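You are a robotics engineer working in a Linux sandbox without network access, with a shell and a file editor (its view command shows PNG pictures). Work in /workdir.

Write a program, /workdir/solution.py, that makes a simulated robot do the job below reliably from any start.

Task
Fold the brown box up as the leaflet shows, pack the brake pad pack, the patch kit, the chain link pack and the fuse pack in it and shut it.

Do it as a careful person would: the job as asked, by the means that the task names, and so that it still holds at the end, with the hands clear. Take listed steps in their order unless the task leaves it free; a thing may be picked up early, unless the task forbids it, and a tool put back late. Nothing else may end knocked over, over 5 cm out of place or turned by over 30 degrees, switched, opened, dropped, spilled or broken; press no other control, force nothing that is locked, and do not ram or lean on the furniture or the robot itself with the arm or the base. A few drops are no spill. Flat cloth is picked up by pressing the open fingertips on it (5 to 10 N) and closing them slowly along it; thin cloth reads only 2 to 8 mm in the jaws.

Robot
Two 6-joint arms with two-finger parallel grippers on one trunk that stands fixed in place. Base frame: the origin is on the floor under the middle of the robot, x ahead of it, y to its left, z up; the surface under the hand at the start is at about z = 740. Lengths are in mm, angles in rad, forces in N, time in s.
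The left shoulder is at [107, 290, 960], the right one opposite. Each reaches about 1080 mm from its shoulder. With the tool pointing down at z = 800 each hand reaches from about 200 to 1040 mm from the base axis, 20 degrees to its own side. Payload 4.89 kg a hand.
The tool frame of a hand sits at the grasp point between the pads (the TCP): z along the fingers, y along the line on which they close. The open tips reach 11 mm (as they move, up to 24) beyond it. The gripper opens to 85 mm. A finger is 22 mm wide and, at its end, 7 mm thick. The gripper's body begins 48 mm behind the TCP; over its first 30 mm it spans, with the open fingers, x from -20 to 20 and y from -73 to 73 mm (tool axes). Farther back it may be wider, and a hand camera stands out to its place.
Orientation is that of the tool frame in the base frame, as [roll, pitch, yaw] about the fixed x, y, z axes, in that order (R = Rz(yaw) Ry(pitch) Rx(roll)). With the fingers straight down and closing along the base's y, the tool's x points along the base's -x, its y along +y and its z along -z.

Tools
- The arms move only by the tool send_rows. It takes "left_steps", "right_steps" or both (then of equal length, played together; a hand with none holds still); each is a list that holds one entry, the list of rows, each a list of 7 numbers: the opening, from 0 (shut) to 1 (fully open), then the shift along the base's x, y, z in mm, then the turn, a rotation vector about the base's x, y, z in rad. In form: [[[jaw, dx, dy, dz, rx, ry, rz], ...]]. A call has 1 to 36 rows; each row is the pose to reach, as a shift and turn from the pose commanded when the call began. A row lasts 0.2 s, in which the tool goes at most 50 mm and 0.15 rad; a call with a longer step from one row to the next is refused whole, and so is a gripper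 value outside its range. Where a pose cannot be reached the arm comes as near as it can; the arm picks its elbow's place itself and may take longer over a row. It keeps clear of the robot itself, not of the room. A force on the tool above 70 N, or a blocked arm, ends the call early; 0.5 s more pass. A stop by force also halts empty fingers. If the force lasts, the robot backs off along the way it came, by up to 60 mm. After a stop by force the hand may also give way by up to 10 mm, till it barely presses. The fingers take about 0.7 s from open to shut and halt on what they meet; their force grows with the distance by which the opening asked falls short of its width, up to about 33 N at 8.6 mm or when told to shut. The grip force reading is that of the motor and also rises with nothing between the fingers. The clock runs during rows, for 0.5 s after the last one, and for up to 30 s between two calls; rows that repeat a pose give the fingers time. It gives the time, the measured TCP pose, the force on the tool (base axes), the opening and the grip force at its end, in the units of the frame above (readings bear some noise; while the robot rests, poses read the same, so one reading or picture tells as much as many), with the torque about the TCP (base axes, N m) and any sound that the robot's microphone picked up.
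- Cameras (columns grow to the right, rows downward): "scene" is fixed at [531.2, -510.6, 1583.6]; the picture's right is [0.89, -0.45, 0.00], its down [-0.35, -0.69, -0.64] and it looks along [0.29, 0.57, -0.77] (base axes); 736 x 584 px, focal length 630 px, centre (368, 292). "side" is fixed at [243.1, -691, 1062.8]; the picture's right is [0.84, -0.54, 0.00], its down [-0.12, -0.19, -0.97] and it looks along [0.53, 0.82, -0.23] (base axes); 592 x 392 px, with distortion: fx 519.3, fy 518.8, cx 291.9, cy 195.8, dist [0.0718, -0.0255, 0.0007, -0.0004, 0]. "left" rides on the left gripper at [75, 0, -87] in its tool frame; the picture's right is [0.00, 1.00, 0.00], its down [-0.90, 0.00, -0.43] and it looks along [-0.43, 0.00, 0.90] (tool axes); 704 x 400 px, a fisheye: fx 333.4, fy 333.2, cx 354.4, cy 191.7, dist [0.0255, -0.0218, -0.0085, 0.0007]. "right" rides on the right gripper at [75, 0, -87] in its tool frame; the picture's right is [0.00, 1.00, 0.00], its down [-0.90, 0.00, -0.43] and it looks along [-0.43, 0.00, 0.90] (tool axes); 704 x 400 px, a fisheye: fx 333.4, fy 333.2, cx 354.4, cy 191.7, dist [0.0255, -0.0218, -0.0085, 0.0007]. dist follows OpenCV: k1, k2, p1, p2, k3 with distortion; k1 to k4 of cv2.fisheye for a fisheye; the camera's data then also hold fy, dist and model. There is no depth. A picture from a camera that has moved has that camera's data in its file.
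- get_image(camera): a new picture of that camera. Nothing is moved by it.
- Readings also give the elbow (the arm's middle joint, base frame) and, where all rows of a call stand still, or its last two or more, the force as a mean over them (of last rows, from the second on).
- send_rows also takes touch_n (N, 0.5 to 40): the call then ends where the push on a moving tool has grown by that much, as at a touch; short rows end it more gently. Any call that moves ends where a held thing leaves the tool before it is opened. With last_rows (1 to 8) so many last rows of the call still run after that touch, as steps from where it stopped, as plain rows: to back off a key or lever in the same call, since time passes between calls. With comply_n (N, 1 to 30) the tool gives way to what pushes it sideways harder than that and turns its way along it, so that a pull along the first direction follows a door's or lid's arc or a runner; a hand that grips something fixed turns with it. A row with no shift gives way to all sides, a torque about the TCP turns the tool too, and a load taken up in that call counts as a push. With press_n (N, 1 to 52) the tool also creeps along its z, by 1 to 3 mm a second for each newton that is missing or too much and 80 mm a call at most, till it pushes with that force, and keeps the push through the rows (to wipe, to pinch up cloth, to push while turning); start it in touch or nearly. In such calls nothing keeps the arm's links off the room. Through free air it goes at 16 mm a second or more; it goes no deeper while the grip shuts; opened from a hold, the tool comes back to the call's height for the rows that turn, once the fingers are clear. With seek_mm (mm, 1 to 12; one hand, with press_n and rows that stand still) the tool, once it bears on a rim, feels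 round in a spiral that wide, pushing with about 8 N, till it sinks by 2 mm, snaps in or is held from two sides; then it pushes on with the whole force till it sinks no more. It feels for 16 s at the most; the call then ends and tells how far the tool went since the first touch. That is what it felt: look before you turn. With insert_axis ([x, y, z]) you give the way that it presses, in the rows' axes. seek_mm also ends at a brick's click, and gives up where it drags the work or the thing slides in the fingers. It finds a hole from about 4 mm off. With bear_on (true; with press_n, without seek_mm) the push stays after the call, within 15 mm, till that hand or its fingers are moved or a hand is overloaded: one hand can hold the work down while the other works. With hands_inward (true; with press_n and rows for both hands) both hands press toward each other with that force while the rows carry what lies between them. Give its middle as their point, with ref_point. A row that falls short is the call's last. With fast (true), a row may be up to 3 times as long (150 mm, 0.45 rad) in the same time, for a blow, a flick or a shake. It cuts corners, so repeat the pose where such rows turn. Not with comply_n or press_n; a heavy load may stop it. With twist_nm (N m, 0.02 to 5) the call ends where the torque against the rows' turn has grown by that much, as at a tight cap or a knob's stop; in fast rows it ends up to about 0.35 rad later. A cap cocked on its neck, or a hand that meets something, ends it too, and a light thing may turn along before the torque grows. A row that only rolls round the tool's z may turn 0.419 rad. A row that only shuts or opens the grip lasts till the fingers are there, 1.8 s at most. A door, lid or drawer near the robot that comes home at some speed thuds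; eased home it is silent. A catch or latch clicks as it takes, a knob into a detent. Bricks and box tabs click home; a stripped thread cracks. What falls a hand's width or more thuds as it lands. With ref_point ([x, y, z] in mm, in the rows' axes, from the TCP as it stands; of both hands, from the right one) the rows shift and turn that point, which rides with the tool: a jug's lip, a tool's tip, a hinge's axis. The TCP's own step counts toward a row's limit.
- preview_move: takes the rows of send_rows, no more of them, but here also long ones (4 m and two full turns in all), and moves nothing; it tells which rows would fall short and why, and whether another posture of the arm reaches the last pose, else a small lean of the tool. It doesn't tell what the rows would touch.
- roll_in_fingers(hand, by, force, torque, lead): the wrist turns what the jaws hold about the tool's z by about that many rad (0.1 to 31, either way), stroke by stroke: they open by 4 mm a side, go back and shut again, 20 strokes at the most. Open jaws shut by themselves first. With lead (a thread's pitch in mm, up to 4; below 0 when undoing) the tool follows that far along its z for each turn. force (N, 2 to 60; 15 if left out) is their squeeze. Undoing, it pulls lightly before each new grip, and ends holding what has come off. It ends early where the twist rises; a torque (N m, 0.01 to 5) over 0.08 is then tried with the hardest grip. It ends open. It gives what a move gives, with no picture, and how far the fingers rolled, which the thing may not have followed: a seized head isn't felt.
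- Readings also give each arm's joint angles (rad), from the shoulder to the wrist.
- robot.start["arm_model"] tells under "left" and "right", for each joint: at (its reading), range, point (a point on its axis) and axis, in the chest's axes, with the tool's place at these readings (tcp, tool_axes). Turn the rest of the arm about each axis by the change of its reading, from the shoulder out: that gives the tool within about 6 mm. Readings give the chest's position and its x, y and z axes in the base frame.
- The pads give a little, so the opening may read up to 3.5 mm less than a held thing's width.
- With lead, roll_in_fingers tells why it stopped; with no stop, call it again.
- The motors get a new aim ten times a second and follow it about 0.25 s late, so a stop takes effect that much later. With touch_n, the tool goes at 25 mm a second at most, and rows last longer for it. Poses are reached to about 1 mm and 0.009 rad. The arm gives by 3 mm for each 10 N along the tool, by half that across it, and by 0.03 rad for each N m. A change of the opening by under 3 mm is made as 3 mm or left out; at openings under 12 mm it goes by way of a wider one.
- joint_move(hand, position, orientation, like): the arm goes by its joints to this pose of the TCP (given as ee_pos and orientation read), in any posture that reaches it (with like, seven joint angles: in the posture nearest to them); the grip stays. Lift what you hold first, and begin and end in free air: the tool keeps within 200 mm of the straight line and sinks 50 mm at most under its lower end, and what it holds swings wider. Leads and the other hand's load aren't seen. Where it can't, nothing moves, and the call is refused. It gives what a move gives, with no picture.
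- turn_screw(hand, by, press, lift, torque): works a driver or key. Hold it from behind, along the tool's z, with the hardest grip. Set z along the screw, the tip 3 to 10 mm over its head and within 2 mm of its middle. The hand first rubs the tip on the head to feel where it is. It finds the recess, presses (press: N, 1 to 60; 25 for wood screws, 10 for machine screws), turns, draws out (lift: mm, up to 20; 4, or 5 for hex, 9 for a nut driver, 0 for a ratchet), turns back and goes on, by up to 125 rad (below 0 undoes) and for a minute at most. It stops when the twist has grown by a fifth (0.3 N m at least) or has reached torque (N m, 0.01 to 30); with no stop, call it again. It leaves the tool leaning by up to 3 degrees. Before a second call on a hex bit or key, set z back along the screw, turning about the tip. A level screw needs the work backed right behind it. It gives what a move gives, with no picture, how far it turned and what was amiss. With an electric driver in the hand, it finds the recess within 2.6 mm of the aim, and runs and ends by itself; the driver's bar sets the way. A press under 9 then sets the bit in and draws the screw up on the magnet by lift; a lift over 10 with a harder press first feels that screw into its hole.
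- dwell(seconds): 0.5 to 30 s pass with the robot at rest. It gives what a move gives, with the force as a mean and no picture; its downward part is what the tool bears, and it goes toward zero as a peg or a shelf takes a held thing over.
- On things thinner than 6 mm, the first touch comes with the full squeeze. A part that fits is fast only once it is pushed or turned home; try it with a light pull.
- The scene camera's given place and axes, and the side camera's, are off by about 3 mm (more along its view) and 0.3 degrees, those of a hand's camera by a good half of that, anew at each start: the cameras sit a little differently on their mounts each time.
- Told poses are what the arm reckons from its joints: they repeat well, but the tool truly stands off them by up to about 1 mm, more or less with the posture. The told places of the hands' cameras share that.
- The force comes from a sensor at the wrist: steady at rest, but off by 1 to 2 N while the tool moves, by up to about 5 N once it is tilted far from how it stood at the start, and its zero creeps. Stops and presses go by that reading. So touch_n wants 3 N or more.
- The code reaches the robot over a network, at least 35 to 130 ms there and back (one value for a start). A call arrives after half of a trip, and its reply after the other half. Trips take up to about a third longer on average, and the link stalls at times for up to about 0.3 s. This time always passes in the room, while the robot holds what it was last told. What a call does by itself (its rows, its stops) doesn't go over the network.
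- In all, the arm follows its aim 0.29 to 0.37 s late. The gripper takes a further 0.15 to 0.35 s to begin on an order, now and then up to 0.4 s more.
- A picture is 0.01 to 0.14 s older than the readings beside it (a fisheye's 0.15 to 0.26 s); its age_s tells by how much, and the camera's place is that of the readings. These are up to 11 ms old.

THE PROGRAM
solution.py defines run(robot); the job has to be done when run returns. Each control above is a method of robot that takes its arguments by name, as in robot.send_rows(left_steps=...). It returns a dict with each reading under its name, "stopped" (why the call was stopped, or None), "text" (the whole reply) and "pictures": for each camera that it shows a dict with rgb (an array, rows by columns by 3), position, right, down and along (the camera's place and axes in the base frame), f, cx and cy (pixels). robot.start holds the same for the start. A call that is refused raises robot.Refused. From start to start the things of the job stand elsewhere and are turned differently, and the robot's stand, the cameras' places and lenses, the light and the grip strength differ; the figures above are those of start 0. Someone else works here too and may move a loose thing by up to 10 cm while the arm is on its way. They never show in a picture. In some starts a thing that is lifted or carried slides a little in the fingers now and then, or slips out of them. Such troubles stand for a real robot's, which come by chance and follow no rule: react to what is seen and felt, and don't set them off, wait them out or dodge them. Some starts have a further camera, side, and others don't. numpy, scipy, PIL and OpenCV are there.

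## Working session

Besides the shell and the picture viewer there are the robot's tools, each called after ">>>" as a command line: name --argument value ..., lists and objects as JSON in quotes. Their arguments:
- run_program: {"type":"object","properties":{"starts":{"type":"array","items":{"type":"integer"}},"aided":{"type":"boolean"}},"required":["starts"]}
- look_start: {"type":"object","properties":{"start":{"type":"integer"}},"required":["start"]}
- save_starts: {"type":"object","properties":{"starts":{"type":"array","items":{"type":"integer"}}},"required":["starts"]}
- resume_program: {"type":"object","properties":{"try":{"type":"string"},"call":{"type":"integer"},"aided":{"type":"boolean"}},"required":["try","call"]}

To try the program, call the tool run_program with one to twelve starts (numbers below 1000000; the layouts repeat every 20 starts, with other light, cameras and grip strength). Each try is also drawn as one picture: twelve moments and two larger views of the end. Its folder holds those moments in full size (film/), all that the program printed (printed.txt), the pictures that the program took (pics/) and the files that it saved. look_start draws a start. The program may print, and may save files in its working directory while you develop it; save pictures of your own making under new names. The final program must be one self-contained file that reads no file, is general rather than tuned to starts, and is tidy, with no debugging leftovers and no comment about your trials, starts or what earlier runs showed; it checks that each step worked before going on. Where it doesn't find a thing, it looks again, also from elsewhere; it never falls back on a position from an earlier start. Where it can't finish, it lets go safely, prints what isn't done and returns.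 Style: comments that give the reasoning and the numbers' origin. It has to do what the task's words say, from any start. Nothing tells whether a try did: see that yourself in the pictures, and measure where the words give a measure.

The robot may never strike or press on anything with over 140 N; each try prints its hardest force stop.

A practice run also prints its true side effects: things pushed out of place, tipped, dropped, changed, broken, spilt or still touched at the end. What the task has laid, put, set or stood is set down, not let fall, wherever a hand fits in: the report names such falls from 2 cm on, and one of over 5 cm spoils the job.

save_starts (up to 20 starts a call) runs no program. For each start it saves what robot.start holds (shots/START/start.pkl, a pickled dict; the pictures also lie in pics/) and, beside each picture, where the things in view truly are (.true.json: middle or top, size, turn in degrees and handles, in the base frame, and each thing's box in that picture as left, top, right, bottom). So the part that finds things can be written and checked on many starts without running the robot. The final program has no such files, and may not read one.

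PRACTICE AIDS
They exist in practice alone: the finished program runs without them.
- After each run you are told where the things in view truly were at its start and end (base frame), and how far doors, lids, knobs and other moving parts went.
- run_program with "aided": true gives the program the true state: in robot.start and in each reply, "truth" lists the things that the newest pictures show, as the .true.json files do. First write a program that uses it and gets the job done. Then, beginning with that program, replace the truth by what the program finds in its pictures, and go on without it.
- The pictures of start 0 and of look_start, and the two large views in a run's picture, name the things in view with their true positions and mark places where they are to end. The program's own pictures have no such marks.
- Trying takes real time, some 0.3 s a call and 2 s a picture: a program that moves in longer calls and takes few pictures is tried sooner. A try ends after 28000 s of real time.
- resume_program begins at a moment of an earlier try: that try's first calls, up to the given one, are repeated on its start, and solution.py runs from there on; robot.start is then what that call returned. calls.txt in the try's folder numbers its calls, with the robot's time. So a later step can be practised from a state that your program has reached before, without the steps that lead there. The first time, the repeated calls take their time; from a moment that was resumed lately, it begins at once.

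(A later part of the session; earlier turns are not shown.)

```bash
cd /workdir && sed -n 331,640p src/e_job.py; cat dev/overlay.py; cat sm
```

```text
        self.box = self.box.folded(folds)
        self.arms.move(hand, [*map(holding, np.arange(start + 4, deepest, 4)), holding(deepest)], step=15)
        self.arms.wait(CREEP)
        # It is eased back before it is let go, so that it does not snap back and shift the box.
        last = holding(release)._replace(opening=60)
        self.arms.move(hand, [*map(holding, np.arange(deepest - 4, release, -4)), *[last] * 4,
                              last._replace(position=last.position - 70 * last.axes[:, 2])], step=15)
        self.check_folds(hand, folds, least)

    def raise_front(self, pin):
        def holding(angle):
            """The fingers on the inner wall, 23.5 mm over its crease, which swings 55.6 mm from the floor's."""
            lean = angle / 9
            return self.at(0, HALF_V + 55.6 * heading(angle)[0] - 23.5 * heading(lean)[1], 25 + 55.6 * heading(angle)[1],
                           tool_axes(180, (0, -lean)))

        self.pin(pin)
        self.haul(LEFT, holding, {'front wall': 51, 'inner wall': 36}, least=38, deepest=94, release=65)

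    def latch_front(self, pin):
        """Roll the inner wall down over the ears with the left hand; the right presses its tabs home."""
        self.pin(pin)

        def outer_pad(v, z, tilt, opening):
            # The hand leans to the near side to leave the wall's far part free for the other hand.
            return self.at(-48, v, z, turned((-tilt, 0, 0)) @ tool_axes(180, (-12, 0)), opening, (0, opening / 2))

        # The outer finger pushes the front wall upright while the tilted inner one turns the inner wall down.
        self.travel(LEFT, outer_pad(165, 46, 35, 39))
        self.arms.move(LEFT, [outer_pad(v, z, 35, 39) for v, z in ((150, 42), (130, 41), (115, 40), (100, 39), (87, 38))], step=6)
        for v, z, tilt, opening in ((87.5, 32, 27, 39), (87.5, 27, 18, 37), (87.5, 24, 10, 32), (87.5, 22, 4, 22),
                                    (87.5, 20, 0, 14), (86.5, 20, 0, 8)):
            self.arms.move(LEFT, [outer_pad(v, z, tilt, opening)] * 3, step=6, turn=0.05)
        # The left hand's pinch holds the box now.
        self.pinned = None
        self.arms.rise(RIGHT, self.box.origin[2] + WALL_HEIGHT + 14)
        axes = tool_axes(270, (0, -12))
        self.travel(RIGHT, self.at(66, 81, 66, axes))
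        # The tabs take 28 N; with the arm's give, aiming 19 mm too deep presses with 35.
        clicks = self.arms.clicks
        self.arms.move(RIGHT, [self.at(66, 81, 33, axes)] * 4, step=2, touch_n=45)
        self.arms.rise(RIGHT, self.box.origin[2] + WALL_HEIGHT + 25)
        self.go_home(RIGHT)
        self.arms.stay(LEFT, 5, opening=34)
        self.arms.rise(LEFT, self.box.origin[2] + CLEAR)
        # Unlatched, the wall springs back to under 60 degrees.
        folds = {'front wall': 90, 'wall top': 80, 'inner wall': 100}
        require(self.is_folded(LEFT, folds, 84) or self.arms.clicks >= clicks + 2, 'the tabs did not click home')
        self.box = self.box.folded(folds)

    def raise_lid(self, pin):
        """Haul the lid up by its flap, which creases the back wall."""
        def holding(angle):
            """The fingers on the flap, 15.5 mm from its crease, which swings 212.7 mm from the floor's."""
            lean = 0.4 * angle
            return self.at(-45, -HALF_V - 212.7 * heading(angle)[0] + 15.5 * heading(lean)[1],
                           1.5 + 212.7 * heading(angle)[1] + 15.5 * heading(lean)[0], tool_axes(180, (0, lean)))

        self.pin(pin)
        # The hand that shuts the lid needs 34 degrees to get under it.
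        self.haul(RIGHT, holding, {'back wall': 40, 'flap': 52}, least=34, deepest=96, release=60)
        self.unpin()

    # ---- packing -------------------------------------------------------------------------------

    def obstacles(self, name):
        return [pack for other, pack in self.packs.items() if other != name]

    def look_down_on(self, point, height):
        """A picture from over a point, or from as near to that as the wall and the arm's reach allow."""
        shoulder, place = self.arms.shoulder[LEFT], np.array(point[:2], float)
        place[0] = max(place[0], 380)
        while wall_gap(place, shoulder, self.wall) < 25:
            place[1] -= 5
        while np.linalg.norm(place - shoulder) > REACH - 20:
            place[0] -= 5
        self.travel(LEFT, tip_pose(Frame((*place, self.box.origin[2]), 0), UP * height, tool_axes(180), OPEN))
        return self.picture(LEFT)

    def locate_pack(self, name):
        """Look where the pack was; failing that in the box, and then over the table from high up."""
        stations = [(self.packs[name].origin, 140)] if name in self.packs else []
        stations += [(self.box.world((40, 0, 0)), 160)] + [((x, 330), 290) for x in (420, 600, 780)]
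        for number, (point, height) in enumerate(stations):
            view = self.look_down_on(point, height)
            if self.see_pack(name, [view], 1.5 if number < 2 else 2.5):
                if number:
                    view = self.look_down_on(self.packs[name].origin, 140)
                # The other packs matter as obstacles.
                for each in PACKS:
                    self.see_pack(each, [view], 1)
                return self.packs[name]
        raise Trouble(f'the {name} is nowhere to be seen')

    def pick(self, name):
        """Take a pack between the left fingers; returns the grip."""
        for _ in range(TRIES):
            pack = self.packs[name]
            grip = choose_grip(pack, self.obstacles(name) + box_walls(self.box), self.arms.shoulder[LEFT], self.wall)
            opening = min(OPEN, grip.width + 2 * GRIP_PLAY)
            self.travel(LEFT, tip_pose(pack, UP * (WALL_HEIGHT + 14), grip.axes, OPEN))
            # A last look from close by, for accuracy and because the pack may have been moved meanwhile.
            if not self.see_pack(name, [self.picture(LEFT)], 2.5):
                self.locate_pack(name)
            moved, pack = pack, self.packs[name]
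            turn = wrapped(pack.yaw - moved.yaw, 180)
            if math.dist(pack.origin, moved.origin) < 12 and abs(turn) < 12 and (pack.size == moved.size).all():
                break
        else:
            raise Trouble(f'the {name} is not where it was')
        pack = Pack(pack.origin, moved.yaw + turn, pack.size)
        # The height is reckoned for the gripping fingers, which reach farther than the open ones;
        # leaning, their lower corner comes nearer to the table.
        height = GRIP_HEIGHT + FINGER_HALF_WIDTH * abs(grip.axes[2, 0]) / 2
        down = tip_pose(pack, UP * height, grip.axes, grip.width)._replace(opening=opening)
        self.arms.move(LEFT, [raised(down, pack.size[2] + 8)] * 4)
        require(not self.arms.move(LEFT, [down], step=5, touch_n=5), f'a finger landed on something at the {name}')
        self.arms.stay(LEFT, 6, opening=0)
        self.check_grip(name, grip)
        return grip, pack.local(self.arms.measured(LEFT).position)[2]

    def check_grip(self, name, grip):
        require(abs(self.arms.measured(LEFT).opening - grip.width + 1.5) < 4.5, f'the {name} is not in the fingers')

    def put(self, name, grip, height, inside):
        """Set the held pack down in the box, or before it. `height` is the TCP's over the pack's underside."""
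        size = self.packs[name].size

        def over(spot, gap):
            """Of the two ways round, the one with the camera toward the robot, or leaning over the box."""
            poses = [Pose(spot.origin + UP * gap + turned(UP * yaw) @ offset, turned(UP * yaw) @ grip.axes, 0)
                     for yaw in (spot.yaw, spot.yaw + 180)]
            return max(poses, key=lambda pose: pose.axes[:, 0] @ self.box.axes @ (-1, 1, 0))

        offset = -grip.axes[:, 2] * tip_length(grip.width) * (1, 1, 0) + UP * height
        spot = choose_spot(name, size, self.box, self.obstacles(name), inside)
        # The pack is carried just over the walls, so that it would not fall far.
        self.arms.travel(LEFT, over(spot, WALL_HEIGHT + 12), self.box.origin[2] + WALL_HEIGHT + 22)
        self.check_grip(name, grip)
        if inside:
            if not self.see_box([self.picture(LEFT)]):
                self.travel(LEFT, self.at(-40, 150, 200, tool_axes(180)))
                self.look(LEFT)
            spot = choose_spot(name, size, self.box, self.obstacles(name), inside)
            self.arms.travel(LEFT, over(spot, WALL_HEIGHT + 12), self.box.origin[2] + WALL_HEIGHT + 22)
        self.packs[name] = spot
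        self.arms.move(LEFT, [over(spot, -4)], step=5, touch_n=4)
        self.check_grip(name, grip)
        require(self.arms.measured(LEFT).position[2] - spot.origin[2] - height < 14, f'the {name} met something')
        self.arms.stay(LEFT, 5, opening=grip.width + 5)
        self.arms.rise(LEFT, self.box.origin[2] + CLEAR)

    def stow(self, name):
        """Bring a pack into the box. From an awkward place it is first set down before the box."""
        for _ in range(TRIES):
            pack = self.locate_pack(name)
            if lies_within(pack, self.box) and pack.size[2] < 44:
                return
            grip, height = self.pick(name)
            self.put(name, grip, height, inside=grip.direct)
        raise Trouble(f'the {name} does not lie in the box')

    # ---- shutting ------------------------------------------------------------------------------

    def shut(self):
        folds = {'lid': 92, 'back wall': 88, 'flap': 88}
        if self.retrying and self.is_folded(LEFT, folds, 86):
            return
        if self.box.folds['lid'] < 75:
            self.swing_lid_over()
        else:   # the flap is in, but not all the way
            self.travel(RIGHT, self.at(0, 30, 100, tool_axes(270)))
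            self.arms.move(RIGHT, [self.at(0, 30, WALL_HEIGHT, tool_axes(270))], step=3, touch_n=15)
            self.arms.wait(CREEP)
        self.go_home(RIGHT)
        self.check_folds(LEFT, folds, 86)

    def swing_lid_over(self):
        """Push the lid over with the right hand, while the left steadies the box and then guides the flap in."""
        self.go_home(LEFT)
        self.look(LEFT)
        # The lid hides the box from the right camera. Meeting the wall's narrow top shows that it is still there.
        self.pin(Pin(LEFT, 0, 84, 90, (0, 50), force=15, height=WALL_HEIGHT, opening=0), measure=False)

        def front_finger(v, z, lean, corner=0):
            return self.at(0, v, z, tool_axes(180, (0, -lean)), OPEN, (0, OPEN / 2 + corner))

        def on_lid(back_wall, lid, distance, lean, corner=7):
            """The front finger on the lid's outer face, `distance` from its crease."""
            wall, along = heading(back_wall), heading(back_wall + lid)
            return front_finger(-HALF_V - 49 * wall[0] - distance * along[0] - along[1],
                                1.5 + 49 * wall[1] + distance * along[1] - along[0], lean, corner)

        # The hand leans more than the lid does, so that only a fingertip touches it.
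        self.travel(RIGHT, front_finger(-330, 115, 60, 7))
        self.arms.move(RIGHT, [on_lid(35, 0, 130, 60), on_lid(50, 0, 115, 58), on_lid(65, 0, 100, 48), on_lid(78, 0, 88, 38),
                               on_lid(90, 0, 80, 30), *[on_lid(90, lid, 79, 28) for lid in (10, 20, 30, 40, 50, 55)],
                               on_lid(90, 66, 79, 28, 0)], step=9, turn=0.08)

        def left_edge(v, z, lean, edge):
            return self.at(0, v, z, tool_axes(90, (0, lean)), 0, (edge * FINGER_HALF_WIDTH, 0))

        # The flap is about to come down where the left hand is. The right hand's rear finger now
        # stands behind the back wall and keeps the box from sliding.
        self.pinned = None
        self.arms.move(LEFT, [raised(self.arms.aim[LEFT], 14)], step=10)
        self.arms.settle(LEFT)
        self.arms.move(LEFT, [left_edge(130, 64, 50, 1)], step=10)
        self.arms.move(RIGHT, [on_lid(90, 70, 78, 28, 0)], step=5)
        # The left fingers press the flap back behind the front wall, and it slides down along them.
        self.arms.move(LEFT, [left_edge(120, 58, 10, -1)])
        self.arms.settle(LEFT)
        self.arms.move(LEFT, [left_edge(73.5, 58, 10, -1)], step=5)
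        self.arms.move(RIGHT, [front_finger(-13, 72, 28), front_finger(-13, 61, 28)], step=3)
        self.arms.move(LEFT, [left_edge(100, 62, 10, -1), left_edge(120, 100, 10, -1)], step=8)
        self.arms.move(RIGHT, [front_finger(-13, 50, 28)], step=3)
        self.arms.wait(CREEP)
        clear = raised(self.arms.aim[RIGHT], 20)
        self.arms.move(RIGHT, [clear, clear._replace(position=clear.position - 80 * clear.axes[:, 2])], step=8)

    # ---- the whole -----------------------------------------------------------------------------

    def let_go(self):
        """Set down what is held, and take both hands up and away from the box."""
        self.pinned = None
        for hand in OTHER:
            pose = self.arms.measured(hand)
            if self.arms.aim[hand].opening == 0 and pose.opening > 15:
                self.arms.move(hand, [raised(self.arms.aim[hand], -100)], step=5, touch_n=4)
            if pose.opening > 0.8 and self.arms.aim[hand].opening < pose.opening:
                self.arms.stay(hand, 5, opening=min(OPEN, pose.opening + 8))
            self.arms.rise(hand, TABLE.origin[2] + CLEAR)

    def do(self, what, step, *arguments):
        """Do a step; if it goes wrong, let go, see how things lie now and do it again."""
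        self.folds_before = self.box and self.box.folds
        for attempt in range(STEP_TRIES):
            self.retrying = attempt > 0
            try:
                if self.retrying:
                    self.let_go()
                if self.retrying and self.place:
                    self.regain_box()
                # Once the lid is up, the work is in reach anywhere and there is no lid to press on.
                if self.place and step != self.slide_to_place and not (self.is_in_place() or self.box.folds['back wall']):
                    self.slide_to_place()
                return step(*arguments)
            except (Trouble, self.robot.Refused) as trouble:
                print(f'{what}: {trouble}')
        raise Trouble(what)

    def steps(self):
        """The job in the leaflet's order. A side or wing is bent to the crease's end stop to stay upright."""
        left_pin, right_pin = Pin(LEFT, 0, 45, 90, (0, 20)), Pin(RIGHT, 0, -45, 270, (0, -20))
        return [
            ('find the blank', self.survey),
            ('slide the blank into reach', self.slide_to_place),
            ('calibrate the cameras', self.calibrate),
            ('fold the near side', self.fold_panel, 'near side', RIGHT, 180, (-HALF_U, -10), Pin(LEFT, 45, 0, 90, (0, 31)), 158, 88),
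            ('fold the far side', self.fold_panel, 'far side', LEFT, 180, (HALF_U, 10), Pin(RIGHT, -55, -30, 180, (-23, 0)), 158, 88),
            ('fold the near back ear', self.fold_ear, 'near back ear', RIGHT, left_pin),
            ('fold the far back ear', self.fold_ear, 'far back ear', RIGHT, left_pin),
            ('fold the near front ear', self.fold_ear, 'near front ear', LEFT, right_pin),
            ('fold the far front ear', self.fold_ear, 'far front ear', LEFT, right_pin),
            ('fold the inner wall', self.fold_inner_wall, right_pin),
            ('raise the front wall', self.raise_front, right_pin),
            ('latch the inner wall', self.latch_front, right_pin),
            ('fold the near wing', self.fold_panel, 'near wing', RIGHT, 180, (-92, -230), Pin(LEFT, 40, -220, 270, (0, 25)), 160, 90),
            ('fold the far wing', self.fold_panel, 'far wing', RIGHT, 180, (92, -228), Pin(LEFT, -22, -175, 90, (0, 27)), 160, 90),
            # The flap keeps its spring: that presses it on the front wall and holds the lid shut.
            ('fold the flap', self.fold_panel, 'flap', RIGHT, 270, (0, -298.7), Pin(LEFT, 0, -162, 270, (0, 28)), 110, 60),
            ('raise the lid', self.raise_lid, Pin(LEFT, 0, 25, 90, (0, 25), force=25)),
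            *[(f'pack the {name}', self.stow, name) for name in PACKS],
            ('shut the lid', self.shut),
        ]


def run(robot):
    job = Job(robot)
    steps = job.steps()
    for number, step in enumerate(steps):
        try:
            job.do(*step)
        except Trouble:
            print('Not done:', ', '.join(later[0] for later in steps[number:]))
            try:
                job.let_go()
            except (Trouble, robot.Refused) as trouble:
                print(f'Could not take the hands away: {trouble}')
            return
    print('The box is folded, packed and shut.')


# ================================ DEV OVERLAY ================================
import builtins as _b, pickle as _pk, base64 as _b64, time as _time, traceback as _tb
_LOG = open('log.txt', 'w', buffering=1)
np.set_printoptions(suppress=True, linewidth=200, precision=1)
def _log(*a): _b.print(*a, file=_LOG)
def print(*a): _b.print(*a); _log('PRINT', *a)
_SH = {'right side': 'near side', 'left side': 'far side', 'right front ear': 'near front ear', 'left front ear': 'far front ear', 'right back ear': 'near back ear', 'left back ear': 'far back ear', 'front wall': 'front wall', 'wall top': 'wall top', 'inner wall': 'inner wall', 'back wall': 'back wall', 'lid': 'lid', 'lid flap': 'flap', 'right lid wing': 'near wing', 'left lid wing': 'far wing'}
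_AB = {'near side': 'Sn', 'far side': 'Sf', 'near front ear': 'Enf', 'far front ear': 'Eff', 'near back ear': 'Enb', 'far back ear': 'Efb', 'front wall': 'FW', 'wall top': 'WT', 'inner wall': 'IW', 'back wall': 'BW', 'lid': 'LID', 'flap': 'FL', 'near wing': 'Wn', 'far wing': 'Wf'}
def _tr(rep):
    t = rep.get('truth', [])
    if isinstance(t, dict): t = t['things']
    return {x['name']: x for x in t}
def _truebox(T):
    if 'brown box' not in T: return None
    b = T['brown box']; c = np.array(b['centre'][:2])
    yaw = math.radians(wrapped(b['yaw'] + 180))
    M = {'back wall': (0, -86.5), 'front wall': (0, 86.5), 'left side': (96.5, 0), 'right side': (-96.5, 0)}
    A = [(0, 0)]; Bp = [c]
    for k, m in M.items():
        if 'brown box ' + k in T: A.append(m); Bp.append(T['brown box ' + k]['pivot'][:2])
    A = np.array(A, float); Bp = np.array(Bp, float)
    if len(A) >= 3:
        a = A - A.mean(0); q = Bp - Bp.mean(0)
        y2 = math.atan2((a[:, 0] * q[:, 1] - a[:, 1] * q[:, 0]).sum(), (a * q).sum())
        yaw = float(np.clip(y2, yaw - 0.008, yaw + 0.008))
    Rm = turned(UP * math.degrees(yaw))[:2, :2]
    return Box((*(Bp - A @ Rm.T).mean(0), 740), math.degrees(yaw))
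class _Spy:
    def __init__(s, robot, n0, p0):
        s._r = robot; s.n = n0; s.npic = p0; s.start = robot.start; s.Refused = robot.Refused; s.T = {}; s.folds = {}; s.shown = {}; s.last = robot.start; s.note(robot.start)
    def note(s, rep):
        s.last = rep
        T = _tr(rep); s.now = T; s.T.update(T)
        for k, n in _SH.items():
            if 'brown box ' + k in T: s.folds[n] = T['brown box ' + k]['now']
    def changes(s):
        out = []
        for n, a in s.folds.items():
            if abs(a - s.shown.get(n, 0)) > 1.4: out.append('%s=%.0f' % (_AB[n], a)); s.shown[n] = a
        b = _truebox(s.now)
        if b is not None:
            k = (*b.origin[:2], b.yaw, s.now['brown box'].get('tilt') or 0)
            if np.abs(np.array(k) - s.shown.get('box', (0, 0, 0, 0))).max() > 0.9: out.append('BOX %.0f %.0f y%.1f t%s' % k); s.shown['box'] = k
        return ' '.join(out)
    def __getattr__(s, name):
        f = getattr(s._r, name)
        def g(**kw):
            s.n += 1
            try: rep = f(**kw)
            except s.Refused as e:
                _log('  %d REFUSED %s' % (s.n, e)); raise
            if name == 'get_image': s.npic += 1
            s.note(rep); return rep
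        return g
_move0, _wait0, _see0, _pic0, _seep0, _do0, _mf0 = Arms.move, Arms.wait, Job.see_box, Job.picture, Job.see_pack, Job.do, Job.is_folded
_J = None
def _line(arms, hand, tag):
    r = arms.robot; j = _J
    tip = arms.tip(hand); f = arms.force(hand)
    if j.box is not None: tip = j.box.local(tip); f = f @ j.box.axes
    st = arms.reply.get('stopped'); heard = re.search(r'heard: [^\n]*', arms.reply['text'])
    _log('  %3d %5.1f %s %s tip%s F%s w%.1f %s%s%s' % (r.n, arms.reply['t'], hand[0], tag, tip, f.round(), arms.reply[hand + '_opening'], r.changes(),
         ' TOUCH' if st and 'as was asked' in st else (' STOP ' + st[:150] if st else ''), ' ' + heard.group(0)[:40] if heard else ''))
def _caller():
    for fr in _tb.extract_stack()[::-1]:
        if fr.name not in ('_move', '_wait', '_caller', 'move', 'stay', 'rise', 'travel', '_see', 'look', '_pic', 'wait', '_seep', '<lambda>', '<genexpr>', '<listcomp>'): return '%s:%d' % (fr.name, fr.lineno)
def _move(self, hand, poses, *a, **kw):
    try: return _move0(self, hand, poses, *a, **kw)
    finally: _line(self, hand, _caller())
def _wait(self, seconds):
    _wait0(self, seconds)
    _log('  %3d %5.1f wait FL%s FR%s %s' % (self.robot.n, self.reply['t'], self.force(LEFT).round(), self.force(RIGHT).round(), self.robot.changes()))
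_PICS = []
def _pic(self, hand):
    v = _pic0(self, hand); r = self.robot; tb = _truebox(r.now)
    v.number = r.npic
    _PICS.append(dict(n=r.npic, call=r.n, hand=hand, who=_caller(), box=None if self.box is None else (self.box.origin, self.box.yaw, dict(self.box.folds)),
                      true=None if tb is None else (tb.origin, tb.yaw), folds=dict(r.folds), T=r.now, cast=v.camera.cast, mount=v.camera.mount.copy(),
                      arms={h: tuple(self.arms.measured(h)) for h in OTHER}))
    _pk.dump(_PICS, open('picinfo.pkl', 'wb'))
    return v
_FITS = []
_fit0 = fit_box
def fit_box(*a, **k):
    f = _fit0(*a, **k); _FITS.append(f); return f
def _err(job, box):
    tb = _truebox(job.robot.now)
    return '' if tb is None else 'err %s %.1f' % ((box.origin - tb.origin) @ tb.axes, wrapped(box.yaw - tb.yaw))
def _see(self, views, *a, **k):
    _FITS.clear(); t0 = _time.process_time()
    ok = _see0(self, views, *a, **k); f = max(_FITS, key=lambda f: f.matched)
    _log('  %3d SEE pic%s %s ok=%s n%d sh%.2f sp%.2f %s %.1fs %s' % (self.robot.n, [v.number for v in views], _caller(), ok, f.matched, f.share, f.spread, _err(self, f.box), _time.process_time() - t0, self.robot.changes()))
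    return ok
def _seep(self, name, views, *a, **k):
    ok = _seep0(self, name, views, *a, **k); T = self.robot.T.get(name); p = self.packs.get(name)
    e = '' if T is None or p is None else 'err %s %.1f true %s' % ((p.origin - T['centre'])[:2], wrapped(p.yaw - T['yaw'], 180), self.box.local(T['centre']).round())
    if ok or len(a) == 0 or a[0] != 1: _log('  %3d PACK pic%s %s %s ok=%s %s %s' % (self.robot.n, [v.number for v in views], _caller(), name, ok, None if p is None else p.size, e))
    return ok
_SC = []
_sf0 = score_folds
def score_folds(view, cands, name):
    sc = _sf0(view, cands, name); _SC.append('pic%d %.0f m%.2f' % (view.number, cands[sc.argmax()].folds[name], sc[38:43].max() - np.delete(sc, range(35, 47)).max()))
    _PICS[-1]['cands'] = (name, [(c.origin, c.yaw, c.folds) for c in cands]); _pk.dump(_PICS, open('picinfo.pkl', 'wb'))
    return sc
def _mf(self, hand, folds, least):
    _SC.clear(); ok = _mf0(self, hand, folds, least); name = next(iter(folds))
    _log('  %3d FOLD %s %s %s true %s' % (self.robot.n, name, ok, _SC, self.robot.folds.get(name)))
    return ok
def _enc(o):
    if isinstance(o, (Frame, Camera)): return ('OBJ', type(o).__name__, _enc(o.__dict__))
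    if isinstance(o, tuple) and hasattr(o, '_fields'): return ('NT', type(o).__name__, [_enc(x) for x in o])
    if isinstance(o, dict): return {k: _enc(v) for k, v in o.items()}
    if isinstance(o, np.ndarray): return ('ARR', o.tolist())
    if isinstance(o, np.generic): return o.item()
    return o
def _dec(o):
    if isinstance(o, tuple) and o and o[0] == 'OBJ':
        x = object.__new__(globals()[o[1]]); x.__dict__.update(_dec(o[2])); return x
    if isinstance(o, tuple) and o and o[0] == 'NT': return globals()[o[1]](*[_dec(x) for x in o[2]])
    if isinstance(o, tuple) and o and o[0] == 'ARR': return np.array(o[1])
    if isinstance(o, dict): return {k: _dec(v) for k, v in o.items()}
    return o
_STATES = {}
class _Stop(BaseException): pass
def _do(self, what, *a):
    r = self.robot
    if _RESUME and not _STATES and what != _RESUME['what']: return
    _STATES[what] = dict(what=what, n=r.n, job=_enc({k: v for k, v in self.__dict__.items() if k not in ('robot', 'arms')}), aim=_enc(self.arms.aim), shoulder=_enc(self.arms.shoulder), folds=dict(r.folds))
    _pk.dump(_STATES, open('states.pkl', 'wb'))
    if what == _UNTIL: raise _Stop
    _log('== %s (call %d, t %.0f)' % (what, r.n, self.arms.reply['t']))
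    _do0(self, what, *a)
    if what == 'find the blank': _log('   box', self.box.origin, '%.1f' % self.box.yaw, _err(self, self.box), 'place', self.place.origin, '%.1f' % self.place.yaw, 'wall', self.wall)
    if what.startswith('calibrate'): _log('   calib', _err(self, self.box), {h: c.mount.round(2).tolist() for h, c in self.cameras.items()})
    _log('   done:', ' '.join('%s=%.0f' % (_AB[n], a) for n, a in r.folds.items() if abs(a) > 0.7))
_init0 = Job.__init__
def _init(self, robot):
    global _J
    _J = self
    if _RESUME: robot.start.setdefault('arm_model', {h: {'point': [[*_dec(_RESUME['shoulder'])[h], 0]]} for h in OTHER})
    _init0(self, robot)
    if _RESUME:
        self.__dict__.update(_dec(_RESUME['job'])); self.arms.aim = _dec(_RESUME['aim']); self.arms.shoulder = _dec(_RESUME['shoulder']); robot.folds.update(_RESUME['folds'])
Arms.move, Arms.wait, Job.see_box, Job.picture, Job.see_pack, Job.do, Job.is_folded, Job.__init__ = _move, _wait, _see, _pic, _seep, _do, _mf, _init
_run0 = run
def run(robot):
    spy = _Spy(robot, _RESUME['n'] if _RESUME else 0, 0)
    try: _run0(spy)
    except _Stop: _log('stopped for dev')
    except Exception:
        _log(_tb.format_exc()); raise
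    _log('END t %.0f calls %d cpu %.0f' % (_J.arms.reply['t'], spy.n, _time.process_time()))
#!/usr/bin/env python3
"""./sm RUN [context lines]: only what is unusual"""
import sys,glob,re
n=sys.argv[1].split('_'); ctx=int(sys.argv[2]) if sys.argv[2:] else 0
for d in sorted(glob.glob('/workdir/runs/%03d_start%s'%(int(n[0]),n[1] if n[1:] else '*'))):
    print('####',d.split('/')[-1]); L=[re.sub(r'\.(?=[ \]])','',re.sub(r' +',' ',l)).replace('[ ','[').replace(' ]',']').strip() for l in open(d+'/log.txt')]
    L=[l for l in L if 'go_home' not in l or 'STOP' in l]; show=set(); slides=0; last=''
    for i,l in enumerate(L):
        if l.startswith('PRINT') and 'packed and shut' not in l: show|=set(range(max(0,i-ctx),i+1))
        if 'STOP' in l or 'REFUSED' in l or 'Error' in l or ('heard' in l and 'click, click' not in l): show.add(i)
        if ' FOLD ' in l and ('False' in l or min(map(float,re.findall(r' m(-?[\d.]+)',l)))<0.03) and 'true 89.' not in l.replace('ear','true 89.ear')[-12:]+'' or (' FOLD ' in l and 'False' in l): show.add(i)
        m=re.search(r'SEE .* ok=(\w+) n\d+ sh([\d.]+) sp([\d.]+) ?(?:err \[(\S+) (\S+) \S+\] (\S+))?',l)
        if m:
            if 'slide_to' in l: slides+=1
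            if m[1]=='False' or float(m[2])<.5 or (m[4] and float(m[3])<1.3 and i>25 and (max(abs(float(m[4])),abs(float(m[5])))>2.9 or abs(float(m[6]))>1)): show.add(i)
        m=re.search(r'PACK .* ok=(\w+) .*?(?:err \[(\S+) (\S+)\] (\S+))',l)
        if ' PACK ' in l and 'survey' not in l and (not m or m[1]=='False' or max(abs(float(m[2])),abs(float(m[3])))>3 or abs(float(m[4]))>3): show.add(i)
        if l.startswith('done'): last=l
    for i in sorted(show): print(L[i][:190])
    print('slides',slides,last,L[-1])
```

```bash
cd /workdir && ./mk && echo built
```

```text
built
```

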